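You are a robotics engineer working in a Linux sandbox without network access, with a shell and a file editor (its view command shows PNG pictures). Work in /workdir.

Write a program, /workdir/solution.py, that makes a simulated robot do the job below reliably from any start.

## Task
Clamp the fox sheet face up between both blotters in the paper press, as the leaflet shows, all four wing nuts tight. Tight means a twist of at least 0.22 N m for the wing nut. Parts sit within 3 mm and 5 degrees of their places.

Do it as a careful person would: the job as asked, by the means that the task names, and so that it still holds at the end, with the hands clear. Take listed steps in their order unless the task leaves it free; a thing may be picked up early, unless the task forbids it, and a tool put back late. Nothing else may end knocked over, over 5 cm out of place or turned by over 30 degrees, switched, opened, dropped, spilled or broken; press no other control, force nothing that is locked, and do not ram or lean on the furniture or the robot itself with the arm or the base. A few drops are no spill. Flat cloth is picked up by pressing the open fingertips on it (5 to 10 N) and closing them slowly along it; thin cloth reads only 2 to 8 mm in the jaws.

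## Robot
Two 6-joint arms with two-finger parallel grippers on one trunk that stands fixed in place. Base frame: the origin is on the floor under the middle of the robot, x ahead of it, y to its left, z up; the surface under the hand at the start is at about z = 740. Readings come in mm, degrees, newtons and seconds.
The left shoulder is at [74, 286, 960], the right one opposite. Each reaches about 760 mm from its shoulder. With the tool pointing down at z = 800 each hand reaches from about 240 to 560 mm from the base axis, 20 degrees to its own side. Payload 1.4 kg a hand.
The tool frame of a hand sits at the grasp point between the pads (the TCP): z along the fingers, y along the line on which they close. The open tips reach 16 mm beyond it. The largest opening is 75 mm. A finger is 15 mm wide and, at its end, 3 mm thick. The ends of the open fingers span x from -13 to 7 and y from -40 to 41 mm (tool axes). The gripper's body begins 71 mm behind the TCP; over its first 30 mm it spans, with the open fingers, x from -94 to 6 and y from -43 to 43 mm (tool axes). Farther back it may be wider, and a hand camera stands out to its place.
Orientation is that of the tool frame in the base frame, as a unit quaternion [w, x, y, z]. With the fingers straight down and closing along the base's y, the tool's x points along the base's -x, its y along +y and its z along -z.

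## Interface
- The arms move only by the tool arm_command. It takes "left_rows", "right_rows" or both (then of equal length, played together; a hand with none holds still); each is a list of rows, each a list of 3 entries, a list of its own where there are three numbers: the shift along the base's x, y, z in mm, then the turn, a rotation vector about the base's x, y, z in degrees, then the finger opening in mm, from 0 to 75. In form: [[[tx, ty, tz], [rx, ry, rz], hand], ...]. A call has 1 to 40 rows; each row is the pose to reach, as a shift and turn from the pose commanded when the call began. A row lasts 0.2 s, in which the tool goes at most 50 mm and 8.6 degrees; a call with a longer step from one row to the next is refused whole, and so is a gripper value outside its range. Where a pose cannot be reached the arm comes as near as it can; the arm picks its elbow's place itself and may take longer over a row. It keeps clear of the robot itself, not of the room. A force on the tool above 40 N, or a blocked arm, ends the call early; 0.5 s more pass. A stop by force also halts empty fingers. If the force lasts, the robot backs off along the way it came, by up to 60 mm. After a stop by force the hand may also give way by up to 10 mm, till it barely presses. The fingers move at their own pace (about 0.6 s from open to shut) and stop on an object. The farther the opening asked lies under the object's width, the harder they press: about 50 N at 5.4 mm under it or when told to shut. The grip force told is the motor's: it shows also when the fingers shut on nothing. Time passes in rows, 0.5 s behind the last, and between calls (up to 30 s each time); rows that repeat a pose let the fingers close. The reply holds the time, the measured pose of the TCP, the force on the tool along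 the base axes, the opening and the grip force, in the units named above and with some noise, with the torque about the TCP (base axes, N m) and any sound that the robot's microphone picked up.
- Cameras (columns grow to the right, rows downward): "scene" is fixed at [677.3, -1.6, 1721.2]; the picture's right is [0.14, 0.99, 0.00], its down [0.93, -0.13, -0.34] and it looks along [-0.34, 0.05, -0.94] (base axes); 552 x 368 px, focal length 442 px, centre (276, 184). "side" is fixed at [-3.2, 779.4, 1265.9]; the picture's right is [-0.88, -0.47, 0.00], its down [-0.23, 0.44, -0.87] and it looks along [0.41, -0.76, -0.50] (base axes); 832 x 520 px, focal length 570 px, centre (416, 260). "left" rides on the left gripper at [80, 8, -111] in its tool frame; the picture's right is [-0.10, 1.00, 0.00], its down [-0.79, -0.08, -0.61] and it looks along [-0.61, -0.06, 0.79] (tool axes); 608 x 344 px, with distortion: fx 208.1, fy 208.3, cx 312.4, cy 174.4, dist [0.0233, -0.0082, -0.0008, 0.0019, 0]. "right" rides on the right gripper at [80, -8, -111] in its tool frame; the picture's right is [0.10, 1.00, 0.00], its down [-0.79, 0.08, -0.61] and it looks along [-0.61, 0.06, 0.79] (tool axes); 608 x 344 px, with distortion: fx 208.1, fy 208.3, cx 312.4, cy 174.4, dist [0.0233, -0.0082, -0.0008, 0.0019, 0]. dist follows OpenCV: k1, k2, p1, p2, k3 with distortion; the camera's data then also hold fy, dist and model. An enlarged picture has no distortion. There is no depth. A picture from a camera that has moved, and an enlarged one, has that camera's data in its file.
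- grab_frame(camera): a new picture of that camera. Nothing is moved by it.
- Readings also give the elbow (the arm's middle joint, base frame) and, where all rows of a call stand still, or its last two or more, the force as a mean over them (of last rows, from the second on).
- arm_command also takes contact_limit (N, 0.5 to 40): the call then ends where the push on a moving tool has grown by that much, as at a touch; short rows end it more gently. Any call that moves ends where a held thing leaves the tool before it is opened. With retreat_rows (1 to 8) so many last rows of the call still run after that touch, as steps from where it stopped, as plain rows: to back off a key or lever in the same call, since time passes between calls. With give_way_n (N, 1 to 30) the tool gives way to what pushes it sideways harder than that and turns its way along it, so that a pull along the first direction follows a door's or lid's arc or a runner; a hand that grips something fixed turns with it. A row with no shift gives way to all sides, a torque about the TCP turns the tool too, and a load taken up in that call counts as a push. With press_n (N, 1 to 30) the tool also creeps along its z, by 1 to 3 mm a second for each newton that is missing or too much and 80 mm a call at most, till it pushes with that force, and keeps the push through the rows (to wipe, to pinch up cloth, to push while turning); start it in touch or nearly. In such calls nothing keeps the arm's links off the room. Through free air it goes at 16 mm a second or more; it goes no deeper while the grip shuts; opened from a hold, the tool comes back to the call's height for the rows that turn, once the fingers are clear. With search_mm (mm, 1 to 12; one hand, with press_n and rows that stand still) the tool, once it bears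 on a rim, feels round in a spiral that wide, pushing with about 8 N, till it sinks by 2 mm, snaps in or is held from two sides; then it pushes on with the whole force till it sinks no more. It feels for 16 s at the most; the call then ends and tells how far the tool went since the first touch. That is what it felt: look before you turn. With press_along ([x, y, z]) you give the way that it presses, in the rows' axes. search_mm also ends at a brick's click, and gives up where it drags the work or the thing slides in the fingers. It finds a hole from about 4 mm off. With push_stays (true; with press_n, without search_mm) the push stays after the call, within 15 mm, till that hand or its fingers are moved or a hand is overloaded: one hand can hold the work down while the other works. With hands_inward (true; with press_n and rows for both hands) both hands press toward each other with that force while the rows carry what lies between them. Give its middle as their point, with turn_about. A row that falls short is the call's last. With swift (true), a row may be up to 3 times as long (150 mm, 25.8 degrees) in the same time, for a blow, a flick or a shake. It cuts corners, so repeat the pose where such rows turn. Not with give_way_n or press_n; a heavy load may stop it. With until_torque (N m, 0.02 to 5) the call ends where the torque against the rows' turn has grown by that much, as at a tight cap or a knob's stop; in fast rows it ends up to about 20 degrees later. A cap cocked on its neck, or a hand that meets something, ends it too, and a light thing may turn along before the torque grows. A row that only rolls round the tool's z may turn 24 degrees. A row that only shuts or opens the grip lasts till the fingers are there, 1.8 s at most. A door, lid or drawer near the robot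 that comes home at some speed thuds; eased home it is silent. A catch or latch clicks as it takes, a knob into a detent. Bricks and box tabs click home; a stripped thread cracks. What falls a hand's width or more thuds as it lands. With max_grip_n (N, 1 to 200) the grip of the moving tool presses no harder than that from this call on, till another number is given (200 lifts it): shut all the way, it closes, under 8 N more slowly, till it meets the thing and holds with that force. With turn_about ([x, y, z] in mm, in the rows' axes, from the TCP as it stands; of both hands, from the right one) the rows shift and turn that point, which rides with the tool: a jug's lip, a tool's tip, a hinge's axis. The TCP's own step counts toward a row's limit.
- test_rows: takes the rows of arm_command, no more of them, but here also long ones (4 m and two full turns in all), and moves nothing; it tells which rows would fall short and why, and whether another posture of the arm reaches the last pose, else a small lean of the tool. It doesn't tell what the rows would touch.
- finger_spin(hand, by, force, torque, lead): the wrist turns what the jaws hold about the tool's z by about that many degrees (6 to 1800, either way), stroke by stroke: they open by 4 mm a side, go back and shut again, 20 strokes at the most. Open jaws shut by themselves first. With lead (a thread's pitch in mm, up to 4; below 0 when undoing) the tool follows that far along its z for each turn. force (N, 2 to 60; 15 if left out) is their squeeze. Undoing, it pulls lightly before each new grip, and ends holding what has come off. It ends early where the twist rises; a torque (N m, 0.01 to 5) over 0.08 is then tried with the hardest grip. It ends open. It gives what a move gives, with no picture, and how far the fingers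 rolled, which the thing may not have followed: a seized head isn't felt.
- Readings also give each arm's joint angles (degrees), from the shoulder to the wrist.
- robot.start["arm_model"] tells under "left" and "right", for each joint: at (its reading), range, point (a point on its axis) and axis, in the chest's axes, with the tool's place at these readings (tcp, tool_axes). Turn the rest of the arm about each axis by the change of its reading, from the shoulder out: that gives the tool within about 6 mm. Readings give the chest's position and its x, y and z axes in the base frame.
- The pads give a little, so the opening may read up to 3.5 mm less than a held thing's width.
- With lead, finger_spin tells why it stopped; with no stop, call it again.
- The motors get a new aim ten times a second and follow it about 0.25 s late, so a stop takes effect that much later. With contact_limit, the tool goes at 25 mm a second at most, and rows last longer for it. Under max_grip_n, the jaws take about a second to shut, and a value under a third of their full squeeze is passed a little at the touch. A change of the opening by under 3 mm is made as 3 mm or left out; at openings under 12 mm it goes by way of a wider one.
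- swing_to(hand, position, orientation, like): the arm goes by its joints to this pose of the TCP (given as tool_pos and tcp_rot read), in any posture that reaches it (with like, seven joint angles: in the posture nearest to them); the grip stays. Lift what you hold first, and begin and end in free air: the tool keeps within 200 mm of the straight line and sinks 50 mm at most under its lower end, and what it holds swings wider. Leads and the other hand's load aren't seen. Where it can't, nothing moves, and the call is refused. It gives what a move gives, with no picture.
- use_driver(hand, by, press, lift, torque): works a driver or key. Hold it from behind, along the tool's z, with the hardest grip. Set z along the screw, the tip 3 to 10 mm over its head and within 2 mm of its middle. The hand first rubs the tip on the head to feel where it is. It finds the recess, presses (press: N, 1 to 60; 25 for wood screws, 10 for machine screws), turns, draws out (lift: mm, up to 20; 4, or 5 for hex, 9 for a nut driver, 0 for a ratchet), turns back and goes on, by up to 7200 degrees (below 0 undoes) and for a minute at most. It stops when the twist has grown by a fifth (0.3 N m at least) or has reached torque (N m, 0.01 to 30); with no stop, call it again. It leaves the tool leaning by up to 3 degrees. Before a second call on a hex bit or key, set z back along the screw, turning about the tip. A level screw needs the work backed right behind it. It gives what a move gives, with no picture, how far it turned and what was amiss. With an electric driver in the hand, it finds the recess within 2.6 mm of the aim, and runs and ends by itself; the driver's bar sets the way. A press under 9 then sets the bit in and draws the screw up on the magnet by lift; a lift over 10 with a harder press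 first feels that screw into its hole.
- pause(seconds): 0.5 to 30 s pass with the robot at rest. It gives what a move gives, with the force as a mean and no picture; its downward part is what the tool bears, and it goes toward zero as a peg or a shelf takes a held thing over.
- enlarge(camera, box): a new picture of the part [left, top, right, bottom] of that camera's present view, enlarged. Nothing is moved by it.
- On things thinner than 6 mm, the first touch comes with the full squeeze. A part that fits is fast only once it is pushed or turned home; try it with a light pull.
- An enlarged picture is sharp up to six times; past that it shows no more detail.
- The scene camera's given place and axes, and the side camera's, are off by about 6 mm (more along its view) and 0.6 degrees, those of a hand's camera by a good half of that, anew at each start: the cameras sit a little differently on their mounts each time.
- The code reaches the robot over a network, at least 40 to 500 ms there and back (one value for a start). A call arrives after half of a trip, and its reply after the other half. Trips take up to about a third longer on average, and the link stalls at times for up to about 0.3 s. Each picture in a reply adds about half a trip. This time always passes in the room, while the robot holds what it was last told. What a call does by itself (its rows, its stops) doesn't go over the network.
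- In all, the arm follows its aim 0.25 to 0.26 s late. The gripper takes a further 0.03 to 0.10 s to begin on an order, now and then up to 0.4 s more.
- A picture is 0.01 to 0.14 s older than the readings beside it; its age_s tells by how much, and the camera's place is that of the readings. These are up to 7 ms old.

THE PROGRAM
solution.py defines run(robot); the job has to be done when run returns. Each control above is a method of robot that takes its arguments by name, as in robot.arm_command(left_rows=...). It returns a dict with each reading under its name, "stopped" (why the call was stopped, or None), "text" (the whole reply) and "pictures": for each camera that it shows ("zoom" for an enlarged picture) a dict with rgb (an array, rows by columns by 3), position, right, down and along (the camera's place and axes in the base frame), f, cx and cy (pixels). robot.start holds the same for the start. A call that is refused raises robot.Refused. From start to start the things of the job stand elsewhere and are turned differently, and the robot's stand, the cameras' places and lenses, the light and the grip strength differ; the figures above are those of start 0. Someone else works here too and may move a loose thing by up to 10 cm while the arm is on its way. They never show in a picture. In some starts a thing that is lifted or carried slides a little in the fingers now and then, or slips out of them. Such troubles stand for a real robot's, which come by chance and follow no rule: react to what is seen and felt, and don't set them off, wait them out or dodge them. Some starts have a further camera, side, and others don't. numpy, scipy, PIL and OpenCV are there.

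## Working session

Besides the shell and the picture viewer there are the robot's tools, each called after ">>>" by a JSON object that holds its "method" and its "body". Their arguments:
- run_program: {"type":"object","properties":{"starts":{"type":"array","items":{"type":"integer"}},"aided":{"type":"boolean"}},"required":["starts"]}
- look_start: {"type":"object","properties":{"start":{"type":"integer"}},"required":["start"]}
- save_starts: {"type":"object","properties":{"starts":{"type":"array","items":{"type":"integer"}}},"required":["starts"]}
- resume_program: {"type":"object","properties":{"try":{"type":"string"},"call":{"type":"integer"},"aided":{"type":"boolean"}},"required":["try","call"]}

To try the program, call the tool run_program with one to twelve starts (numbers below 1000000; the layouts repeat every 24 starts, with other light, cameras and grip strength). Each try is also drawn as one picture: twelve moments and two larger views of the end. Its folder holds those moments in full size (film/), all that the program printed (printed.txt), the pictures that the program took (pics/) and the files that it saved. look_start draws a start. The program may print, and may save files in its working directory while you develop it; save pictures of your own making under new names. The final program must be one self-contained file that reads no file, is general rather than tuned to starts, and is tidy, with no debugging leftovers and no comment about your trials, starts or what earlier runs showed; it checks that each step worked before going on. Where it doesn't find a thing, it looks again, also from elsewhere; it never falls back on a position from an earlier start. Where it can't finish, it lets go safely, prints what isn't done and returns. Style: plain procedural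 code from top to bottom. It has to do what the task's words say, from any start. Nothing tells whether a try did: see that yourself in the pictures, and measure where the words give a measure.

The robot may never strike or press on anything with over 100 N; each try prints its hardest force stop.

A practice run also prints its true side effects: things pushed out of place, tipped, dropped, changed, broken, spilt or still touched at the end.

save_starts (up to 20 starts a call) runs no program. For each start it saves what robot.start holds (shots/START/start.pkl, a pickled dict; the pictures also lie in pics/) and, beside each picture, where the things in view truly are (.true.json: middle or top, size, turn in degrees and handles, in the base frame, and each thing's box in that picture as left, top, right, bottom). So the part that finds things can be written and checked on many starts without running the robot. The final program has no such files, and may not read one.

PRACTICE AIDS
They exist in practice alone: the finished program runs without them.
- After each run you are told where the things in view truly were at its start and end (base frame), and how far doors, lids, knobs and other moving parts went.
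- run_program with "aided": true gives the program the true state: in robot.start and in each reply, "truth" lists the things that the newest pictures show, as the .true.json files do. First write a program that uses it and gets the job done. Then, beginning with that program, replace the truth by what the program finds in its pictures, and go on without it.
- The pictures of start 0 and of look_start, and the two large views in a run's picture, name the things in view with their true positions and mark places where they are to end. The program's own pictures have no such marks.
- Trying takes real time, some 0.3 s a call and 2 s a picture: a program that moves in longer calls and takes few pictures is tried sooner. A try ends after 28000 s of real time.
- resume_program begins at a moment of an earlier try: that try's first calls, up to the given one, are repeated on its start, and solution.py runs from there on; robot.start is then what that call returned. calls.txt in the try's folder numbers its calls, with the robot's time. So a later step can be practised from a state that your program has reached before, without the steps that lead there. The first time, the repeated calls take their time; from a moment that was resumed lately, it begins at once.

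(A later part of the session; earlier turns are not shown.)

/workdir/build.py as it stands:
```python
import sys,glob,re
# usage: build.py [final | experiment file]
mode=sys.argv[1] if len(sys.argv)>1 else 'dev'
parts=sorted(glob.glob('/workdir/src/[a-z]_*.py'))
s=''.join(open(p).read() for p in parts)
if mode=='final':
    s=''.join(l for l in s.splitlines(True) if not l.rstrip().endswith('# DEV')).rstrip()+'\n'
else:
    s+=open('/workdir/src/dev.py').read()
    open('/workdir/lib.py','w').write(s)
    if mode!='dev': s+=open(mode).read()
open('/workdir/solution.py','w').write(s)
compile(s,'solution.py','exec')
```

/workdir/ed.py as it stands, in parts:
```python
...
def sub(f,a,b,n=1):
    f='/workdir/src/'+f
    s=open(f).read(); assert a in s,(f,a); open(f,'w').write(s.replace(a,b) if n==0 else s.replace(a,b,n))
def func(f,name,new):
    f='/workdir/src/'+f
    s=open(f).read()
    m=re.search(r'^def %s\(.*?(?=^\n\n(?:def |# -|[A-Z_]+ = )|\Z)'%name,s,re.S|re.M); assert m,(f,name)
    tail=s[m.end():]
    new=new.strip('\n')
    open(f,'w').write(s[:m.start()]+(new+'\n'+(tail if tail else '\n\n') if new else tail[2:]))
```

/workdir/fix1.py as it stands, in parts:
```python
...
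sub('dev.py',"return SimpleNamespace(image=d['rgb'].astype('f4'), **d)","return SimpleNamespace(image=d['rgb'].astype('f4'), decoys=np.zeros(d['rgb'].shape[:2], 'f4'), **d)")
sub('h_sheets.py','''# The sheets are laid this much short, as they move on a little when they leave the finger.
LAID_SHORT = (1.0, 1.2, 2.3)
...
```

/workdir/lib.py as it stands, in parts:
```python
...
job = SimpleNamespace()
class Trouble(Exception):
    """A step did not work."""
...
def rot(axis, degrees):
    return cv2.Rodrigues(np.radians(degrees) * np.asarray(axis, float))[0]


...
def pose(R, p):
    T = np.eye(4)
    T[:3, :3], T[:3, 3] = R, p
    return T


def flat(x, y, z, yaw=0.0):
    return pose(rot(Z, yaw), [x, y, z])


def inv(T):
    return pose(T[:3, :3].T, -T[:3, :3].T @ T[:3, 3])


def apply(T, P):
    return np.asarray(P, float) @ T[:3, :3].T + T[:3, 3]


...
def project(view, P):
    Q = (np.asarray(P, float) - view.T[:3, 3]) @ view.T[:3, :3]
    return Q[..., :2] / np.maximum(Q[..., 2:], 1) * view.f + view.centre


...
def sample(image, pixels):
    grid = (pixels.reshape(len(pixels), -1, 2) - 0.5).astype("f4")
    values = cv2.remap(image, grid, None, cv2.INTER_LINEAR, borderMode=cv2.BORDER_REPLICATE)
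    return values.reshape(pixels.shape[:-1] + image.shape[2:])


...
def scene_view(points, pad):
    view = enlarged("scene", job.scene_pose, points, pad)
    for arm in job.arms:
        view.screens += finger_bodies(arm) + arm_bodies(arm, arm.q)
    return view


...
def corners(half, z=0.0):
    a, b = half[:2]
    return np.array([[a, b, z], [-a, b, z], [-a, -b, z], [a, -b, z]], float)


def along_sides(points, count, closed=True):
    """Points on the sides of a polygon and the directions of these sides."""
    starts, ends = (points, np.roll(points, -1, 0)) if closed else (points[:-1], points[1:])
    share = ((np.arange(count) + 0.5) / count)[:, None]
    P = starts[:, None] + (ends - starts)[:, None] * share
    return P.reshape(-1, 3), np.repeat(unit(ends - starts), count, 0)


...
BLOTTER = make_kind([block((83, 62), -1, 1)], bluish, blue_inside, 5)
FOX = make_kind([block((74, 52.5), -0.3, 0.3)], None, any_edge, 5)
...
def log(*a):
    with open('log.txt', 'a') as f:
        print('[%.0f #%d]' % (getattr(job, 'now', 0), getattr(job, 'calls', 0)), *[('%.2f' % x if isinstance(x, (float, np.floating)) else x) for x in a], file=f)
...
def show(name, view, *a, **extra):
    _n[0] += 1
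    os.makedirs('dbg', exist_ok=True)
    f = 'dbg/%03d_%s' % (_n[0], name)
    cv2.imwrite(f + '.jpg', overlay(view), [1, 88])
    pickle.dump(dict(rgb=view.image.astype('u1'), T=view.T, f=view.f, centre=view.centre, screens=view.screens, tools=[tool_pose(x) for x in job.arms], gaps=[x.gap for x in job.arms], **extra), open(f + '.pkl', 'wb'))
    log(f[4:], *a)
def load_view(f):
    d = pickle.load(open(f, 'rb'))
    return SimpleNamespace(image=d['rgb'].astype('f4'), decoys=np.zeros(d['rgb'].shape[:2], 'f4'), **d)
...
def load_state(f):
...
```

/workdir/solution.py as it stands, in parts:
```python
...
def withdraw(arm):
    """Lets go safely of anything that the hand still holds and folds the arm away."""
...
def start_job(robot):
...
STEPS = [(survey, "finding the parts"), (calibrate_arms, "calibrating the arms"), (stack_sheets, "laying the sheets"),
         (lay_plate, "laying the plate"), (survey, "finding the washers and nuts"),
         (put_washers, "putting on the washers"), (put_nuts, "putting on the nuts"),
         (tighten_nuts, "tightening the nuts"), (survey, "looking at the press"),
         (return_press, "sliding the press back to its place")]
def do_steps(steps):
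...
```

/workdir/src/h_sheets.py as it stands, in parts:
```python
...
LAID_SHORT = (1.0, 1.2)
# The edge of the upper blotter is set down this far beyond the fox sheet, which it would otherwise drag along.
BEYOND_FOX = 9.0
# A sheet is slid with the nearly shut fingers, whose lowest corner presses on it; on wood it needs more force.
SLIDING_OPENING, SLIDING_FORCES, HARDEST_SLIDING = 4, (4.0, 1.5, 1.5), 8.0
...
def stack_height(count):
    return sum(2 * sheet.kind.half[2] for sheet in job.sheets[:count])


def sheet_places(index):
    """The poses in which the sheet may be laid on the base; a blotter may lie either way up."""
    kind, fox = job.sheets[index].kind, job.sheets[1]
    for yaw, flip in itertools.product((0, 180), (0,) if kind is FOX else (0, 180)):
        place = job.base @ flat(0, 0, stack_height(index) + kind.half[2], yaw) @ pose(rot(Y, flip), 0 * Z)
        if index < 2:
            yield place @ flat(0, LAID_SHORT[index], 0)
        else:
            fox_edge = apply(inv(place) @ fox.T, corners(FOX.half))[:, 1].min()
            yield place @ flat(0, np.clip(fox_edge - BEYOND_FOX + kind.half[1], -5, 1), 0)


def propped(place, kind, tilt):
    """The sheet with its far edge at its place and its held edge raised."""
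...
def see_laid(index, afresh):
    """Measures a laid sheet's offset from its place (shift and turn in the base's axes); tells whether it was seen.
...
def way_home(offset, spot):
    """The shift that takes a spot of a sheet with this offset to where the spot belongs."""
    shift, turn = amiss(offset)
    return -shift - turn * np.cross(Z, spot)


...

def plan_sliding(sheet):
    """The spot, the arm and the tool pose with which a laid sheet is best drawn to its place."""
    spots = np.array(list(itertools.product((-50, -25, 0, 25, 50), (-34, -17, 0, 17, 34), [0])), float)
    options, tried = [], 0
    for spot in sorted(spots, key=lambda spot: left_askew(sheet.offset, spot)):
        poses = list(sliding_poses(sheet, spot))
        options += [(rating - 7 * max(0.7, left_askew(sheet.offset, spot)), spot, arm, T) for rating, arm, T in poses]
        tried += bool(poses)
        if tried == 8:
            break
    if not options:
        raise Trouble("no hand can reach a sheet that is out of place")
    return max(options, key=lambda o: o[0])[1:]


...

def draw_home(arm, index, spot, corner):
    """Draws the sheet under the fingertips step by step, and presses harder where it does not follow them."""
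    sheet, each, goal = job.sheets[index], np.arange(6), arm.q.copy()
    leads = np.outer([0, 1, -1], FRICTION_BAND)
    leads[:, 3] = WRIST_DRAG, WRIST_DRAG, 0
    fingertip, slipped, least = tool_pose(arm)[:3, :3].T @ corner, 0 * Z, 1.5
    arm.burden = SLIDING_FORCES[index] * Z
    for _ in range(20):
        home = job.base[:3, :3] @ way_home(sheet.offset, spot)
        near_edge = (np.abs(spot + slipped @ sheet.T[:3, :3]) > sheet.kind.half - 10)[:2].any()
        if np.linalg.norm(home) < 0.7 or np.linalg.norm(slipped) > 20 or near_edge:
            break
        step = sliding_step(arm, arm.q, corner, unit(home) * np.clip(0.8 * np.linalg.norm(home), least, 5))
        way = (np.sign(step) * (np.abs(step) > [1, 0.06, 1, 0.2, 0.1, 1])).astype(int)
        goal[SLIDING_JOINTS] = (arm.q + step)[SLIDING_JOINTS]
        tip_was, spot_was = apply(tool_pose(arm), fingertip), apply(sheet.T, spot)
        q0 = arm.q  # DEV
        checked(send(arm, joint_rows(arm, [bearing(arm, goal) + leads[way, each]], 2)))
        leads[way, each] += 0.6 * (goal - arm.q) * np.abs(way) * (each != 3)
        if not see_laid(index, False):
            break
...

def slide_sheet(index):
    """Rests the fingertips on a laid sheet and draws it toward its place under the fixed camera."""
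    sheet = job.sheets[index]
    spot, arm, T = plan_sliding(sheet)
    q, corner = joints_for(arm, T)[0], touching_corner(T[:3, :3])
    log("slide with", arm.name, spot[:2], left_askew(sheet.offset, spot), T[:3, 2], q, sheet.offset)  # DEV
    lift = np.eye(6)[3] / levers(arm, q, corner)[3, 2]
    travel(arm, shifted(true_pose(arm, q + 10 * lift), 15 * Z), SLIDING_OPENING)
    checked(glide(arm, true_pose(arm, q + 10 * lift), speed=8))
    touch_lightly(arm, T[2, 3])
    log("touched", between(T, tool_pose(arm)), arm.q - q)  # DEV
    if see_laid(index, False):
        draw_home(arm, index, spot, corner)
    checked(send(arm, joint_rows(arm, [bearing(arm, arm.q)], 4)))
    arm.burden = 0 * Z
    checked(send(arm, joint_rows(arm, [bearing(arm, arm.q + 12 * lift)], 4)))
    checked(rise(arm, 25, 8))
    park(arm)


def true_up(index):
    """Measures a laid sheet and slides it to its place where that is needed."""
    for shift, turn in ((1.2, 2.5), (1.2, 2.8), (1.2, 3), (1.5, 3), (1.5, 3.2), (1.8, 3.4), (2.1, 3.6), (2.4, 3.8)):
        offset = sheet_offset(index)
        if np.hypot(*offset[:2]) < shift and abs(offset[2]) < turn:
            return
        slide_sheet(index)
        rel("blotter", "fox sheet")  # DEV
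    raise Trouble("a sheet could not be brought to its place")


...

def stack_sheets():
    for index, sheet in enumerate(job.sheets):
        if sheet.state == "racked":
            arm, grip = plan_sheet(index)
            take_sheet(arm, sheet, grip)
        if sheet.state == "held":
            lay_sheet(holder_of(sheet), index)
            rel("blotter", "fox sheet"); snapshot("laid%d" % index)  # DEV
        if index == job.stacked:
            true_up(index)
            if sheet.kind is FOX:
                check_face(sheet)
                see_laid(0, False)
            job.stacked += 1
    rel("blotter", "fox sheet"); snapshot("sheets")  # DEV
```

View /workdir/pics/m.png

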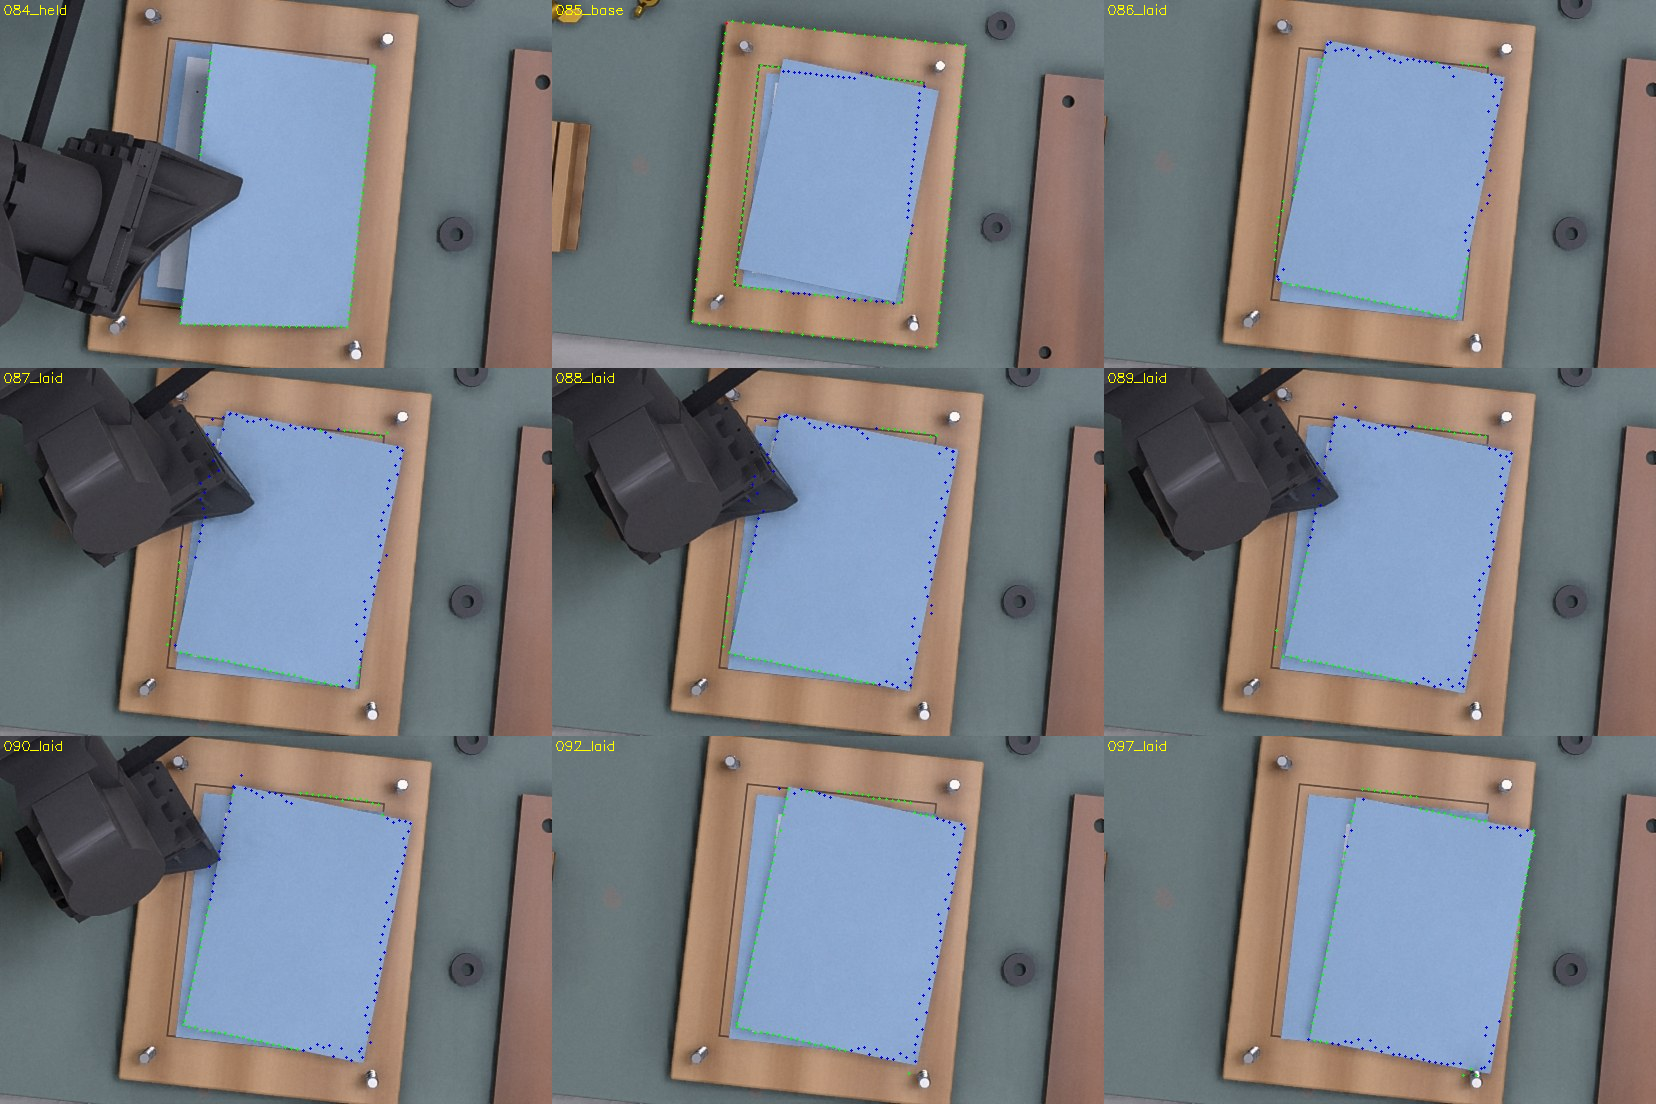

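```bash
cd /workdir && cp -r src src_bak_074 && cat ed.py && grep -n "def bluish" -A6 src/*.py && grep -n "def along_sides" -A8 src/*.py && grep -n "def contrast" -A5 src/*.py && sed -n 150,272p src/m_steps.py
```

```text
import re
def sub(f,a,b,n=1):
    f='/workdir/src/'+f
    s=open(f).read(); assert a in s,(f,a); open(f,'w').write(s.replace(a,b) if n==0 else s.replace(a,b,n))
def func(f,name,new):
    f='/workdir/src/'+f
    s=open(f).read()
    m=re.search(r'^def %s\(.*?(?=^\n\n(?:def |# -|[A-Z_]+ = )|\Z)'%name,s,re.S|re.M); assert m,(f,name)
    tail=s[m.end():]
    new=new.strip('\n')
    open(f,'w').write(s[:m.start()]+(new+'\n'+(tail if tail else '\n\n') if new else tail[2:]))
src/c_vis.py:105:def bluish(colour):
src/c_vis.py-106-    red, blue, _ = tints(colour)
src/c_vis.py-107-    return ramp(blue - red, 0.2, 0.32) * ramp(blue, 0.04, 0.1)
src/c_vis.py-108-
src/c_vis.py-109-
src/c_vis.py-110-def steely(colour):
src/c_vis.py-111-    return ramp(colour[..., 2] / (colour[..., 0] + 10), 0.6, 0.85) * ramp(colour[..., 2], 40, 90)
src/d_shapes.py:8:def along_sides(points, count, closed=True):
src/d_shapes.py-9-    """Points on the sides of a polygon and the directions of these sides."""
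src/d_shapes.py-10-    starts, ends = (points, np.roll(points, -1, 0)) if closed else (points[:-1], points[1:])
src/d_shapes.py-11-    share = ((np.arange(count) + 0.5) / count)[:, None]
src/d_shapes.py-12-    P = starts[:, None] + (ends - starts)[:, None] * share
src/d_shapes.py-13-    return P.reshape(-1, 3), np.repeat(unit(ends - starts), count, 0)
src/d_shapes.py-14-
src/d_shapes.py-15-
src/d_shapes.py-16-def circle(centre, radius, count):
src/c_vis.py:123:def contrast(a, b):
src/c_vis.py-124-    return np.abs(a - b).sum(-1) / (a + b + 20).sum(-1)
src/c_vis.py-125-
src/c_vis.py-126-
src/c_vis.py-127-# An edge rule rates the colours just inside, on and just outside a supposed edge.
src/c_vis.py-128-
    if T is None:
        raise Trouble("there is no free spot for the part in the hand")
    set_down(arm, T)


def on_a_stud(part, T):
    """Whether the part is a nut that is so low over a stud that its thread may have taken."""
    return part.kind is NUT and any(np.linalg.norm(T[:3, 3] - stud_tip(seat) + 8 * Z) < 14 for seat in job.seats)


def make_safe(arm):
    """Relaxes the arm, sets down what it holds, except a sheet, and takes the hand clear."""
    part = arm.held
    arm.burden = arm.burden * Z * (not job.closed)
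    note(job.robot.pause(seconds=1))
    if arm.adrift:
        regain(arm)
    send(arm, joint_rows(arm, [against_friction(arm, arm.q, arm.q)], 8))
    if any(part is sheet for sheet in job.sheets):
        checked(rise(arm, 30))
        return
    if part is job.plate and arm.gap > 12 and not job.closed:
        put_plate_back(arm)
    elif part and part is not job.plate and arm.gap > 2 and not on_a_stud(part, tool_pose(arm) @ arm.hold):
        put_away(arm)
    release(arm)


def release(arm):
    """Opens the hand where it is and takes it up where it is near anything."""
    arm.burden = 0 * Z
    let_go(arm, max(arm.opening, arm.gap + 20))
    if job.closed:
        job.plate.T, job.plate.state = plate_place(), "laid"
    if clearance(arm_balls(arm, arm.q, arm.opening)) < 25:
        rise(arm, 40)


def lower_load(arm):
    """Lowers what the hand holds until it is just over whatever is beneath."""
    for _ in range(4):
        rise(arm, -max(0, clearance(tool_balls(tool_pose(arm), arm.opening, arm.load))), 8)


def withdraw(arm):
    """Lets go safely of anything that the hand still holds and folds the arm away."""
    for action in (make_safe, lower_load, release):
        try:
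            if arm.held or arm.opening < 10:
                action(arm)
        except job.mishaps as trouble:
            print("While letting go: %s." % trouble)
    try:
        park(arm)
    except job.mishaps as trouble:
        print("The %s arm is not folded away: %s." % (arm.name, trouble))


def progress():
    fitted = sum(bool(seat.washer) + bool(seat.nut) + seat.down + seat.tight for seat in job.seats)
    return job.stacked + job.closed + fitted


def whim():
    """A random amount for rating a choice; it grows with each setback without progress, so other ways get tried."""
    return 2.5 * job.setbacks * job.chance.random() if job.setbacks and progress() <= job.reached else 0.0


def attempt(step):
    """Runs a step; after trouble it makes the hands safe, looks round anew and goes on with the step."""
    job.setbacks, job.reached = 0, progress()
    while True:
        try:
            if job.troubled:
                for arm in job.arms:
                    make_safe(arm)
                survey()
                job.troubled = False
            return step()
        except job.mishaps as trouble:
            log("TROUBLE", step.__name__, repr(trouble), "" if isinstance(trouble, Trouble) else __import__("traceback").format_exc()); snapshot("trouble%d" % job.calls)  # DEV
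            job.setbacks = 1 if progress() > job.reached else job.setbacks + 1
            job.troubled, job.reached = True, max(job.reached, progress())
            if job.setbacks == 12:
                raise Trouble(str(trouble))


def start_job(robot):
    job.robot, job.mishaps = robot, (Trouble, robot.Refused, ValueError, cv2.error)
    job.robot = Spy(robot)  # DEV
    job.arms = [make_arm("left"), make_arm("right")]
    note(robot.start)
    job.scene_pose = camera_pose(robot.start["pictures"]["scene"])
    job.sheets, job.plate = [new_part(kind, None, "racked") for kind, _, _ in SLOTS], new_part(PLATE, None)
    job.washers, job.nuts, job.seats = [], [], new_seats()
    job.base = job.home = None
    job.setbacks, job.chance = 0, np.random.default_rng(0)
    job.stacked, job.surveyed, job.closed, job.troubled = 0, False, False, False


STEPS = [(survey, "finding the parts"), (calibrate_arms, "calibrating the arms"), (stack_sheets, "laying the sheets"),
         (lay_plate, "laying the plate"), (survey, "finding the washers and nuts"),
         (put_washers, "putting on the washers"), (put_nuts, "putting on the nuts"),
         (tighten_nuts, "tightening the nuts"), (survey, "looking at the press"),
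         (return_press, "sliding the press back to its place")]


def do_steps(steps):
    for i, (step, _) in enumerate(steps):
        try:
            attempt(step)
        except Trouble as trouble:
            print("Not done: %s (%s)." % (", ".join(name for _, name in steps[i:]), trouble))
            return False
    return True


def run(robot):
    start_job(robot)
    if do_steps(STEPS):
        print("The press is loaded and its four nuts are tight.")
    for arm in job.arms:
        withdraw(arm)
```

```bash
cd /workdir && cat > fix4.py <<'EOF'
from ed import *
f='h_sheets.py'
sub(f,'''# The edge of the upper blotter is set down this far beyond the fox sheet, which it would otherwise drag along.
BEYOND_FOX = 9.0
''','''# The upper blotter's edge is set down on the lower one's margin, this share of the way from its rim to the fox sheet:
# on the fox sheet it would drag that along, and off the rim it would slide away.
MARGIN_SHARE = 0.42
''')
func(f,'sheet_places','''
def sheet_places(index):
    """The poses in which the sheet may be laid on the base; a blotter may lie either way up."""
    kind, beneath = job.sheets[index].kind, job.sheets[:2]
    turn = np.mean([sheet.offset[2] for sheet in beneath]) * (index == 2)
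    for yaw, flip in itertools.product((turn, turn + 180), (0,) if kind is FOX else (0, 180)):
        place = job.base @ flat(0, 0, stack_height(index) + kind.half[2], yaw) @ pose(rot(Y, flip), 0 * Z)
        if index < 2:
            yield place @ flat(0, LAID_SHORT[index], 0)
        else:
            rim, fox_edge = (apply(inv(place) @ sheet.T, 0 * Z)[1] - sheet.kind.half[1] for sheet in beneath)
            yield place @ flat(0, np.clip(rim + MARGIN_SHARE * (fox_edge - rim) + kind.half[1], 0, 7), 0)
''')
sub(f,'''def plan_sliding(sheet):
    """The spot, the arm and the tool pose with which a laid sheet is best drawn to its place."""
    spots = np.array(list(itertools.product((-50, -25, 0, 25, 50), (-34, -17, 0, 17, 34), [0])), float)
''','''def plan_sliding(sheet, shunned):
    """The spot, the arm and the tool pose with which a laid sheet is best drawn to its place."""
    spots = np.array(list(itertools.product((-50, -25, 0, 25, 50), (-34, -17, 0, 17, 34), [0])), float)
    spots = [spot for spot in spots if all(np.linalg.norm(spot - bad) > 26 for bad in shunned)]
''')
sub(f,'''    arm.burden = SLIDING_FORCES[index] * Z
    for _ in range(20):
        home = job.base[:3, :3] @ way_home(sheet.offset, spot)
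        near_edge = (np.abs(spot + slipped @ sheet.T[:3, :3]) > sheet.kind.half - 10)[:2].any()
        if np.linalg.norm(home) < 0.7 or np.linalg.norm(slipped) > 20 or near_edge:
            break
''','''    arm.burden = SLIDING_FORCES[index] * Z
    for _ in range(20):
        home = job.base[:3, :3] @ way_home(sheet.offset, spot)
        near_edge = (np.abs(spot + slipped @ sheet.T[:3, :3]) > sheet.kind.half - 10)[:2].any()
        if not 0.7 < np.linalg.norm(home) < farthest or np.linalg.norm(slipped) > 20 or near_edge:
            break
''')
sub(f,'def draw_home(arm, index, spot, corner):','def draw_home(arm, index, spot, corner, farthest):')
sub(f,'''def slide_sheet(index):
    """Rests the fingertips on a laid sheet and draws it toward its place under the fixed camera."""
    sheet = job.sheets[index]
    spot, arm, T = plan_sliding(sheet)
''','''def slide_sheet(index, shunned):
    """Rests the fingertips on a laid sheet and draws it toward its place under the fixed camera.

    A spot from which the sheet goes the wrong way is given up and shunned.
    """
    sheet = job.sheets[index]
    spot, arm, T = plan_sliding(sheet, shunned[-2:])
    farthest = np.linalg.norm(way_home(sheet.offset, spot)) + 3.5
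''')
sub(f,'''        draw_home(arm, index, spot, corner)
''','''        draw_home(arm, index, spot, corner, farthest)
    if np.linalg.norm(way_home(sheet.offset, spot)) > farthest:
        shunned.append(spot)
''')
sub(f,'''    """Measures a laid sheet and slides it to its place where that is needed."""
''','''    """Measures a laid sheet and slides it to its place where that is needed."""
    shunned = []
''')
sub(f,'        slide_sheet(index)\n','        slide_sheet(index, shunned)\n')
sub(f,'''def stack_sheets():''','''def check_covered():
    """Makes sure that bare wood shows on all sides of the upper blotter."""
    points = apply(job.base, along_sides(corners(np.add(BLOTTER.half, 7)), 20)[0])
    view = scene_view(points, 10)
    colours = sample(view.image, project(view, points))
    paleness = (colours[:, 2] / (colours[:, 0] + 1)).reshape(4, 20)[:, 4:-4]
    show("covered", view, np.median(paleness, 1) / np.percentile(paleness, 30))  # DEV
    if np.median(paleness, 1).max() > 1.3 * np.percentile(paleness, 30):
        raise Trouble("a sheet has slid out from under the upper blotter")


def stack_sheets():''')
sub(f,'''                see_laid(0, False)
''','''                see_laid(0, False)
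            if index == 2:
                check_covered()
''')
EOF
python3 fix4.py && python3 build.py && cat > t69.py <<'EOF'
from off import *
import glob,sys
for d in sorted(sum([glob.glob('runs/%s_start*'%a) for a in sys.argv[1:]],[])):
    L=open(d+'/log.txt').read().splitlines()
    l=[l for l in L if '_laid 2' in l]
    if not l: continue
    import os
    st=d+'/state_sheets.pkl'
    load_state(st if os.path.exists(st) else d+'/state_laid2.pkl')
    view=load_view(d+'/dbg/'+l[-1].split()[2]+'.pkl')
    points = apply(job.base, along_sides(corners(np.add(BLOTTER.half, 7)), 20)[0])
    colours = sample(view.image, project(view, points))
    p = (colours[:, 2] / (colours[:, 0] + 1)).reshape(4, 20)[:, 4:-4]
    print(d[5:],'%.2f'%(np.median(p,1).max()/np.percentile(p,30)),end=' | ')
EOF
python3 t69.py 060 061 064 074; grep -n "def corners" -A4 src/*.py; grep -n "sheet_places\|plan_laying\|plan_sheet" src/*.py
```

```text
060_start84 1.10 | 060_start85 1.12 | 060_start86 1.08 | 060_start87 1.05 | 060_start88 1.09 | 060_start89 1.08 | 060_start90 1.07 | 060_start91 1.10 | 060_start92 1.08 | 060_start93 1.07 | 060_start94 1.09 | 060_start95 1.04 | 061_start100 1.08 | 061_start101 1.07 | 061_start102 1.09 | 061_start103 1.10 | 061_start104 1.06 | 061_start105 1.06 | 061_start106 1.07 | 061_start107 1.10 | 061_start96 1.12 | 061_start97 1.07 | 061_start98 1.10 | 061_start99 1.07 | 064_start108 1.11 | 064_start109 1.11 | 064_start110 1.09 | 064_start111 1.08 | 064_start112 1.09 | 064_start113 1.07 | 064_start114 1.07 | 064_start115 1.07 | 064_start116 1.09 | 064_start117 1.07 | 064_start118 1.09 | 064_start119 1.05 | 074_start111 1.87 | 074_start121 1.07 | 074_start123 1.04 | 074_start128 1.06 | 074_start132 1.11 | 074_start133 1.05 | 074_start134 1.09 | 074_start135 1.07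 | 074_start136 1.10 | 074_start137 1.73 | 074_start144 1.07 | 074_start149 1.06 | src/d_shapes.py:3:def corners(half, z=0.0):
src/d_shapes.py-4-    a, b = half[:2]
src/d_shapes.py-5-    return np.array([[a, b, z], [-a, b, z], [-a, -b, z], [a, -b, z]], float)
src/d_shapes.py-6-
src/d_shapes.py-7-
src/h_sheets.py:26:def sheet_places(index):
src/h_sheets.py:73:def plan_laying(arm, index, grip):
src/h_sheets.py:77:    for place in sheet_places(index):
src/h_sheets.py:90:def plan_sheet(index):
src/h_sheets.py:99:                        for rating, _, _ in plan_laying(arm, index, grip)]
src/h_sheets.py:190:        options = plan_laying(arm, index, inv(arm.hold))
src/h_sheets.py:464:            arm, grip = plan_sheet(index)
```

```bash
cd /workdir && cat > exp30.py <<'EOF'
def run(robot):
    start_job(robot)
    do_steps(STEPS[:3])
    for arm in job.arms:
        withdraw(arm)
EOF
python3 build.py exp30.py && tail -8 solution.py
```

```text
    send(arm, [forward(arm, arm.q)]); fingers(arm, NUT_OPENING)
    log('PROBE went', wings - see_nut(arm, seat, foot, gap, wings + np.arange(0, 180, 15))[2])
    rise(arm, 35)
def run(robot):
    start_job(robot)
    do_steps(STEPS[:3])
    for arm in job.arms:
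        withdraw(arm)
```

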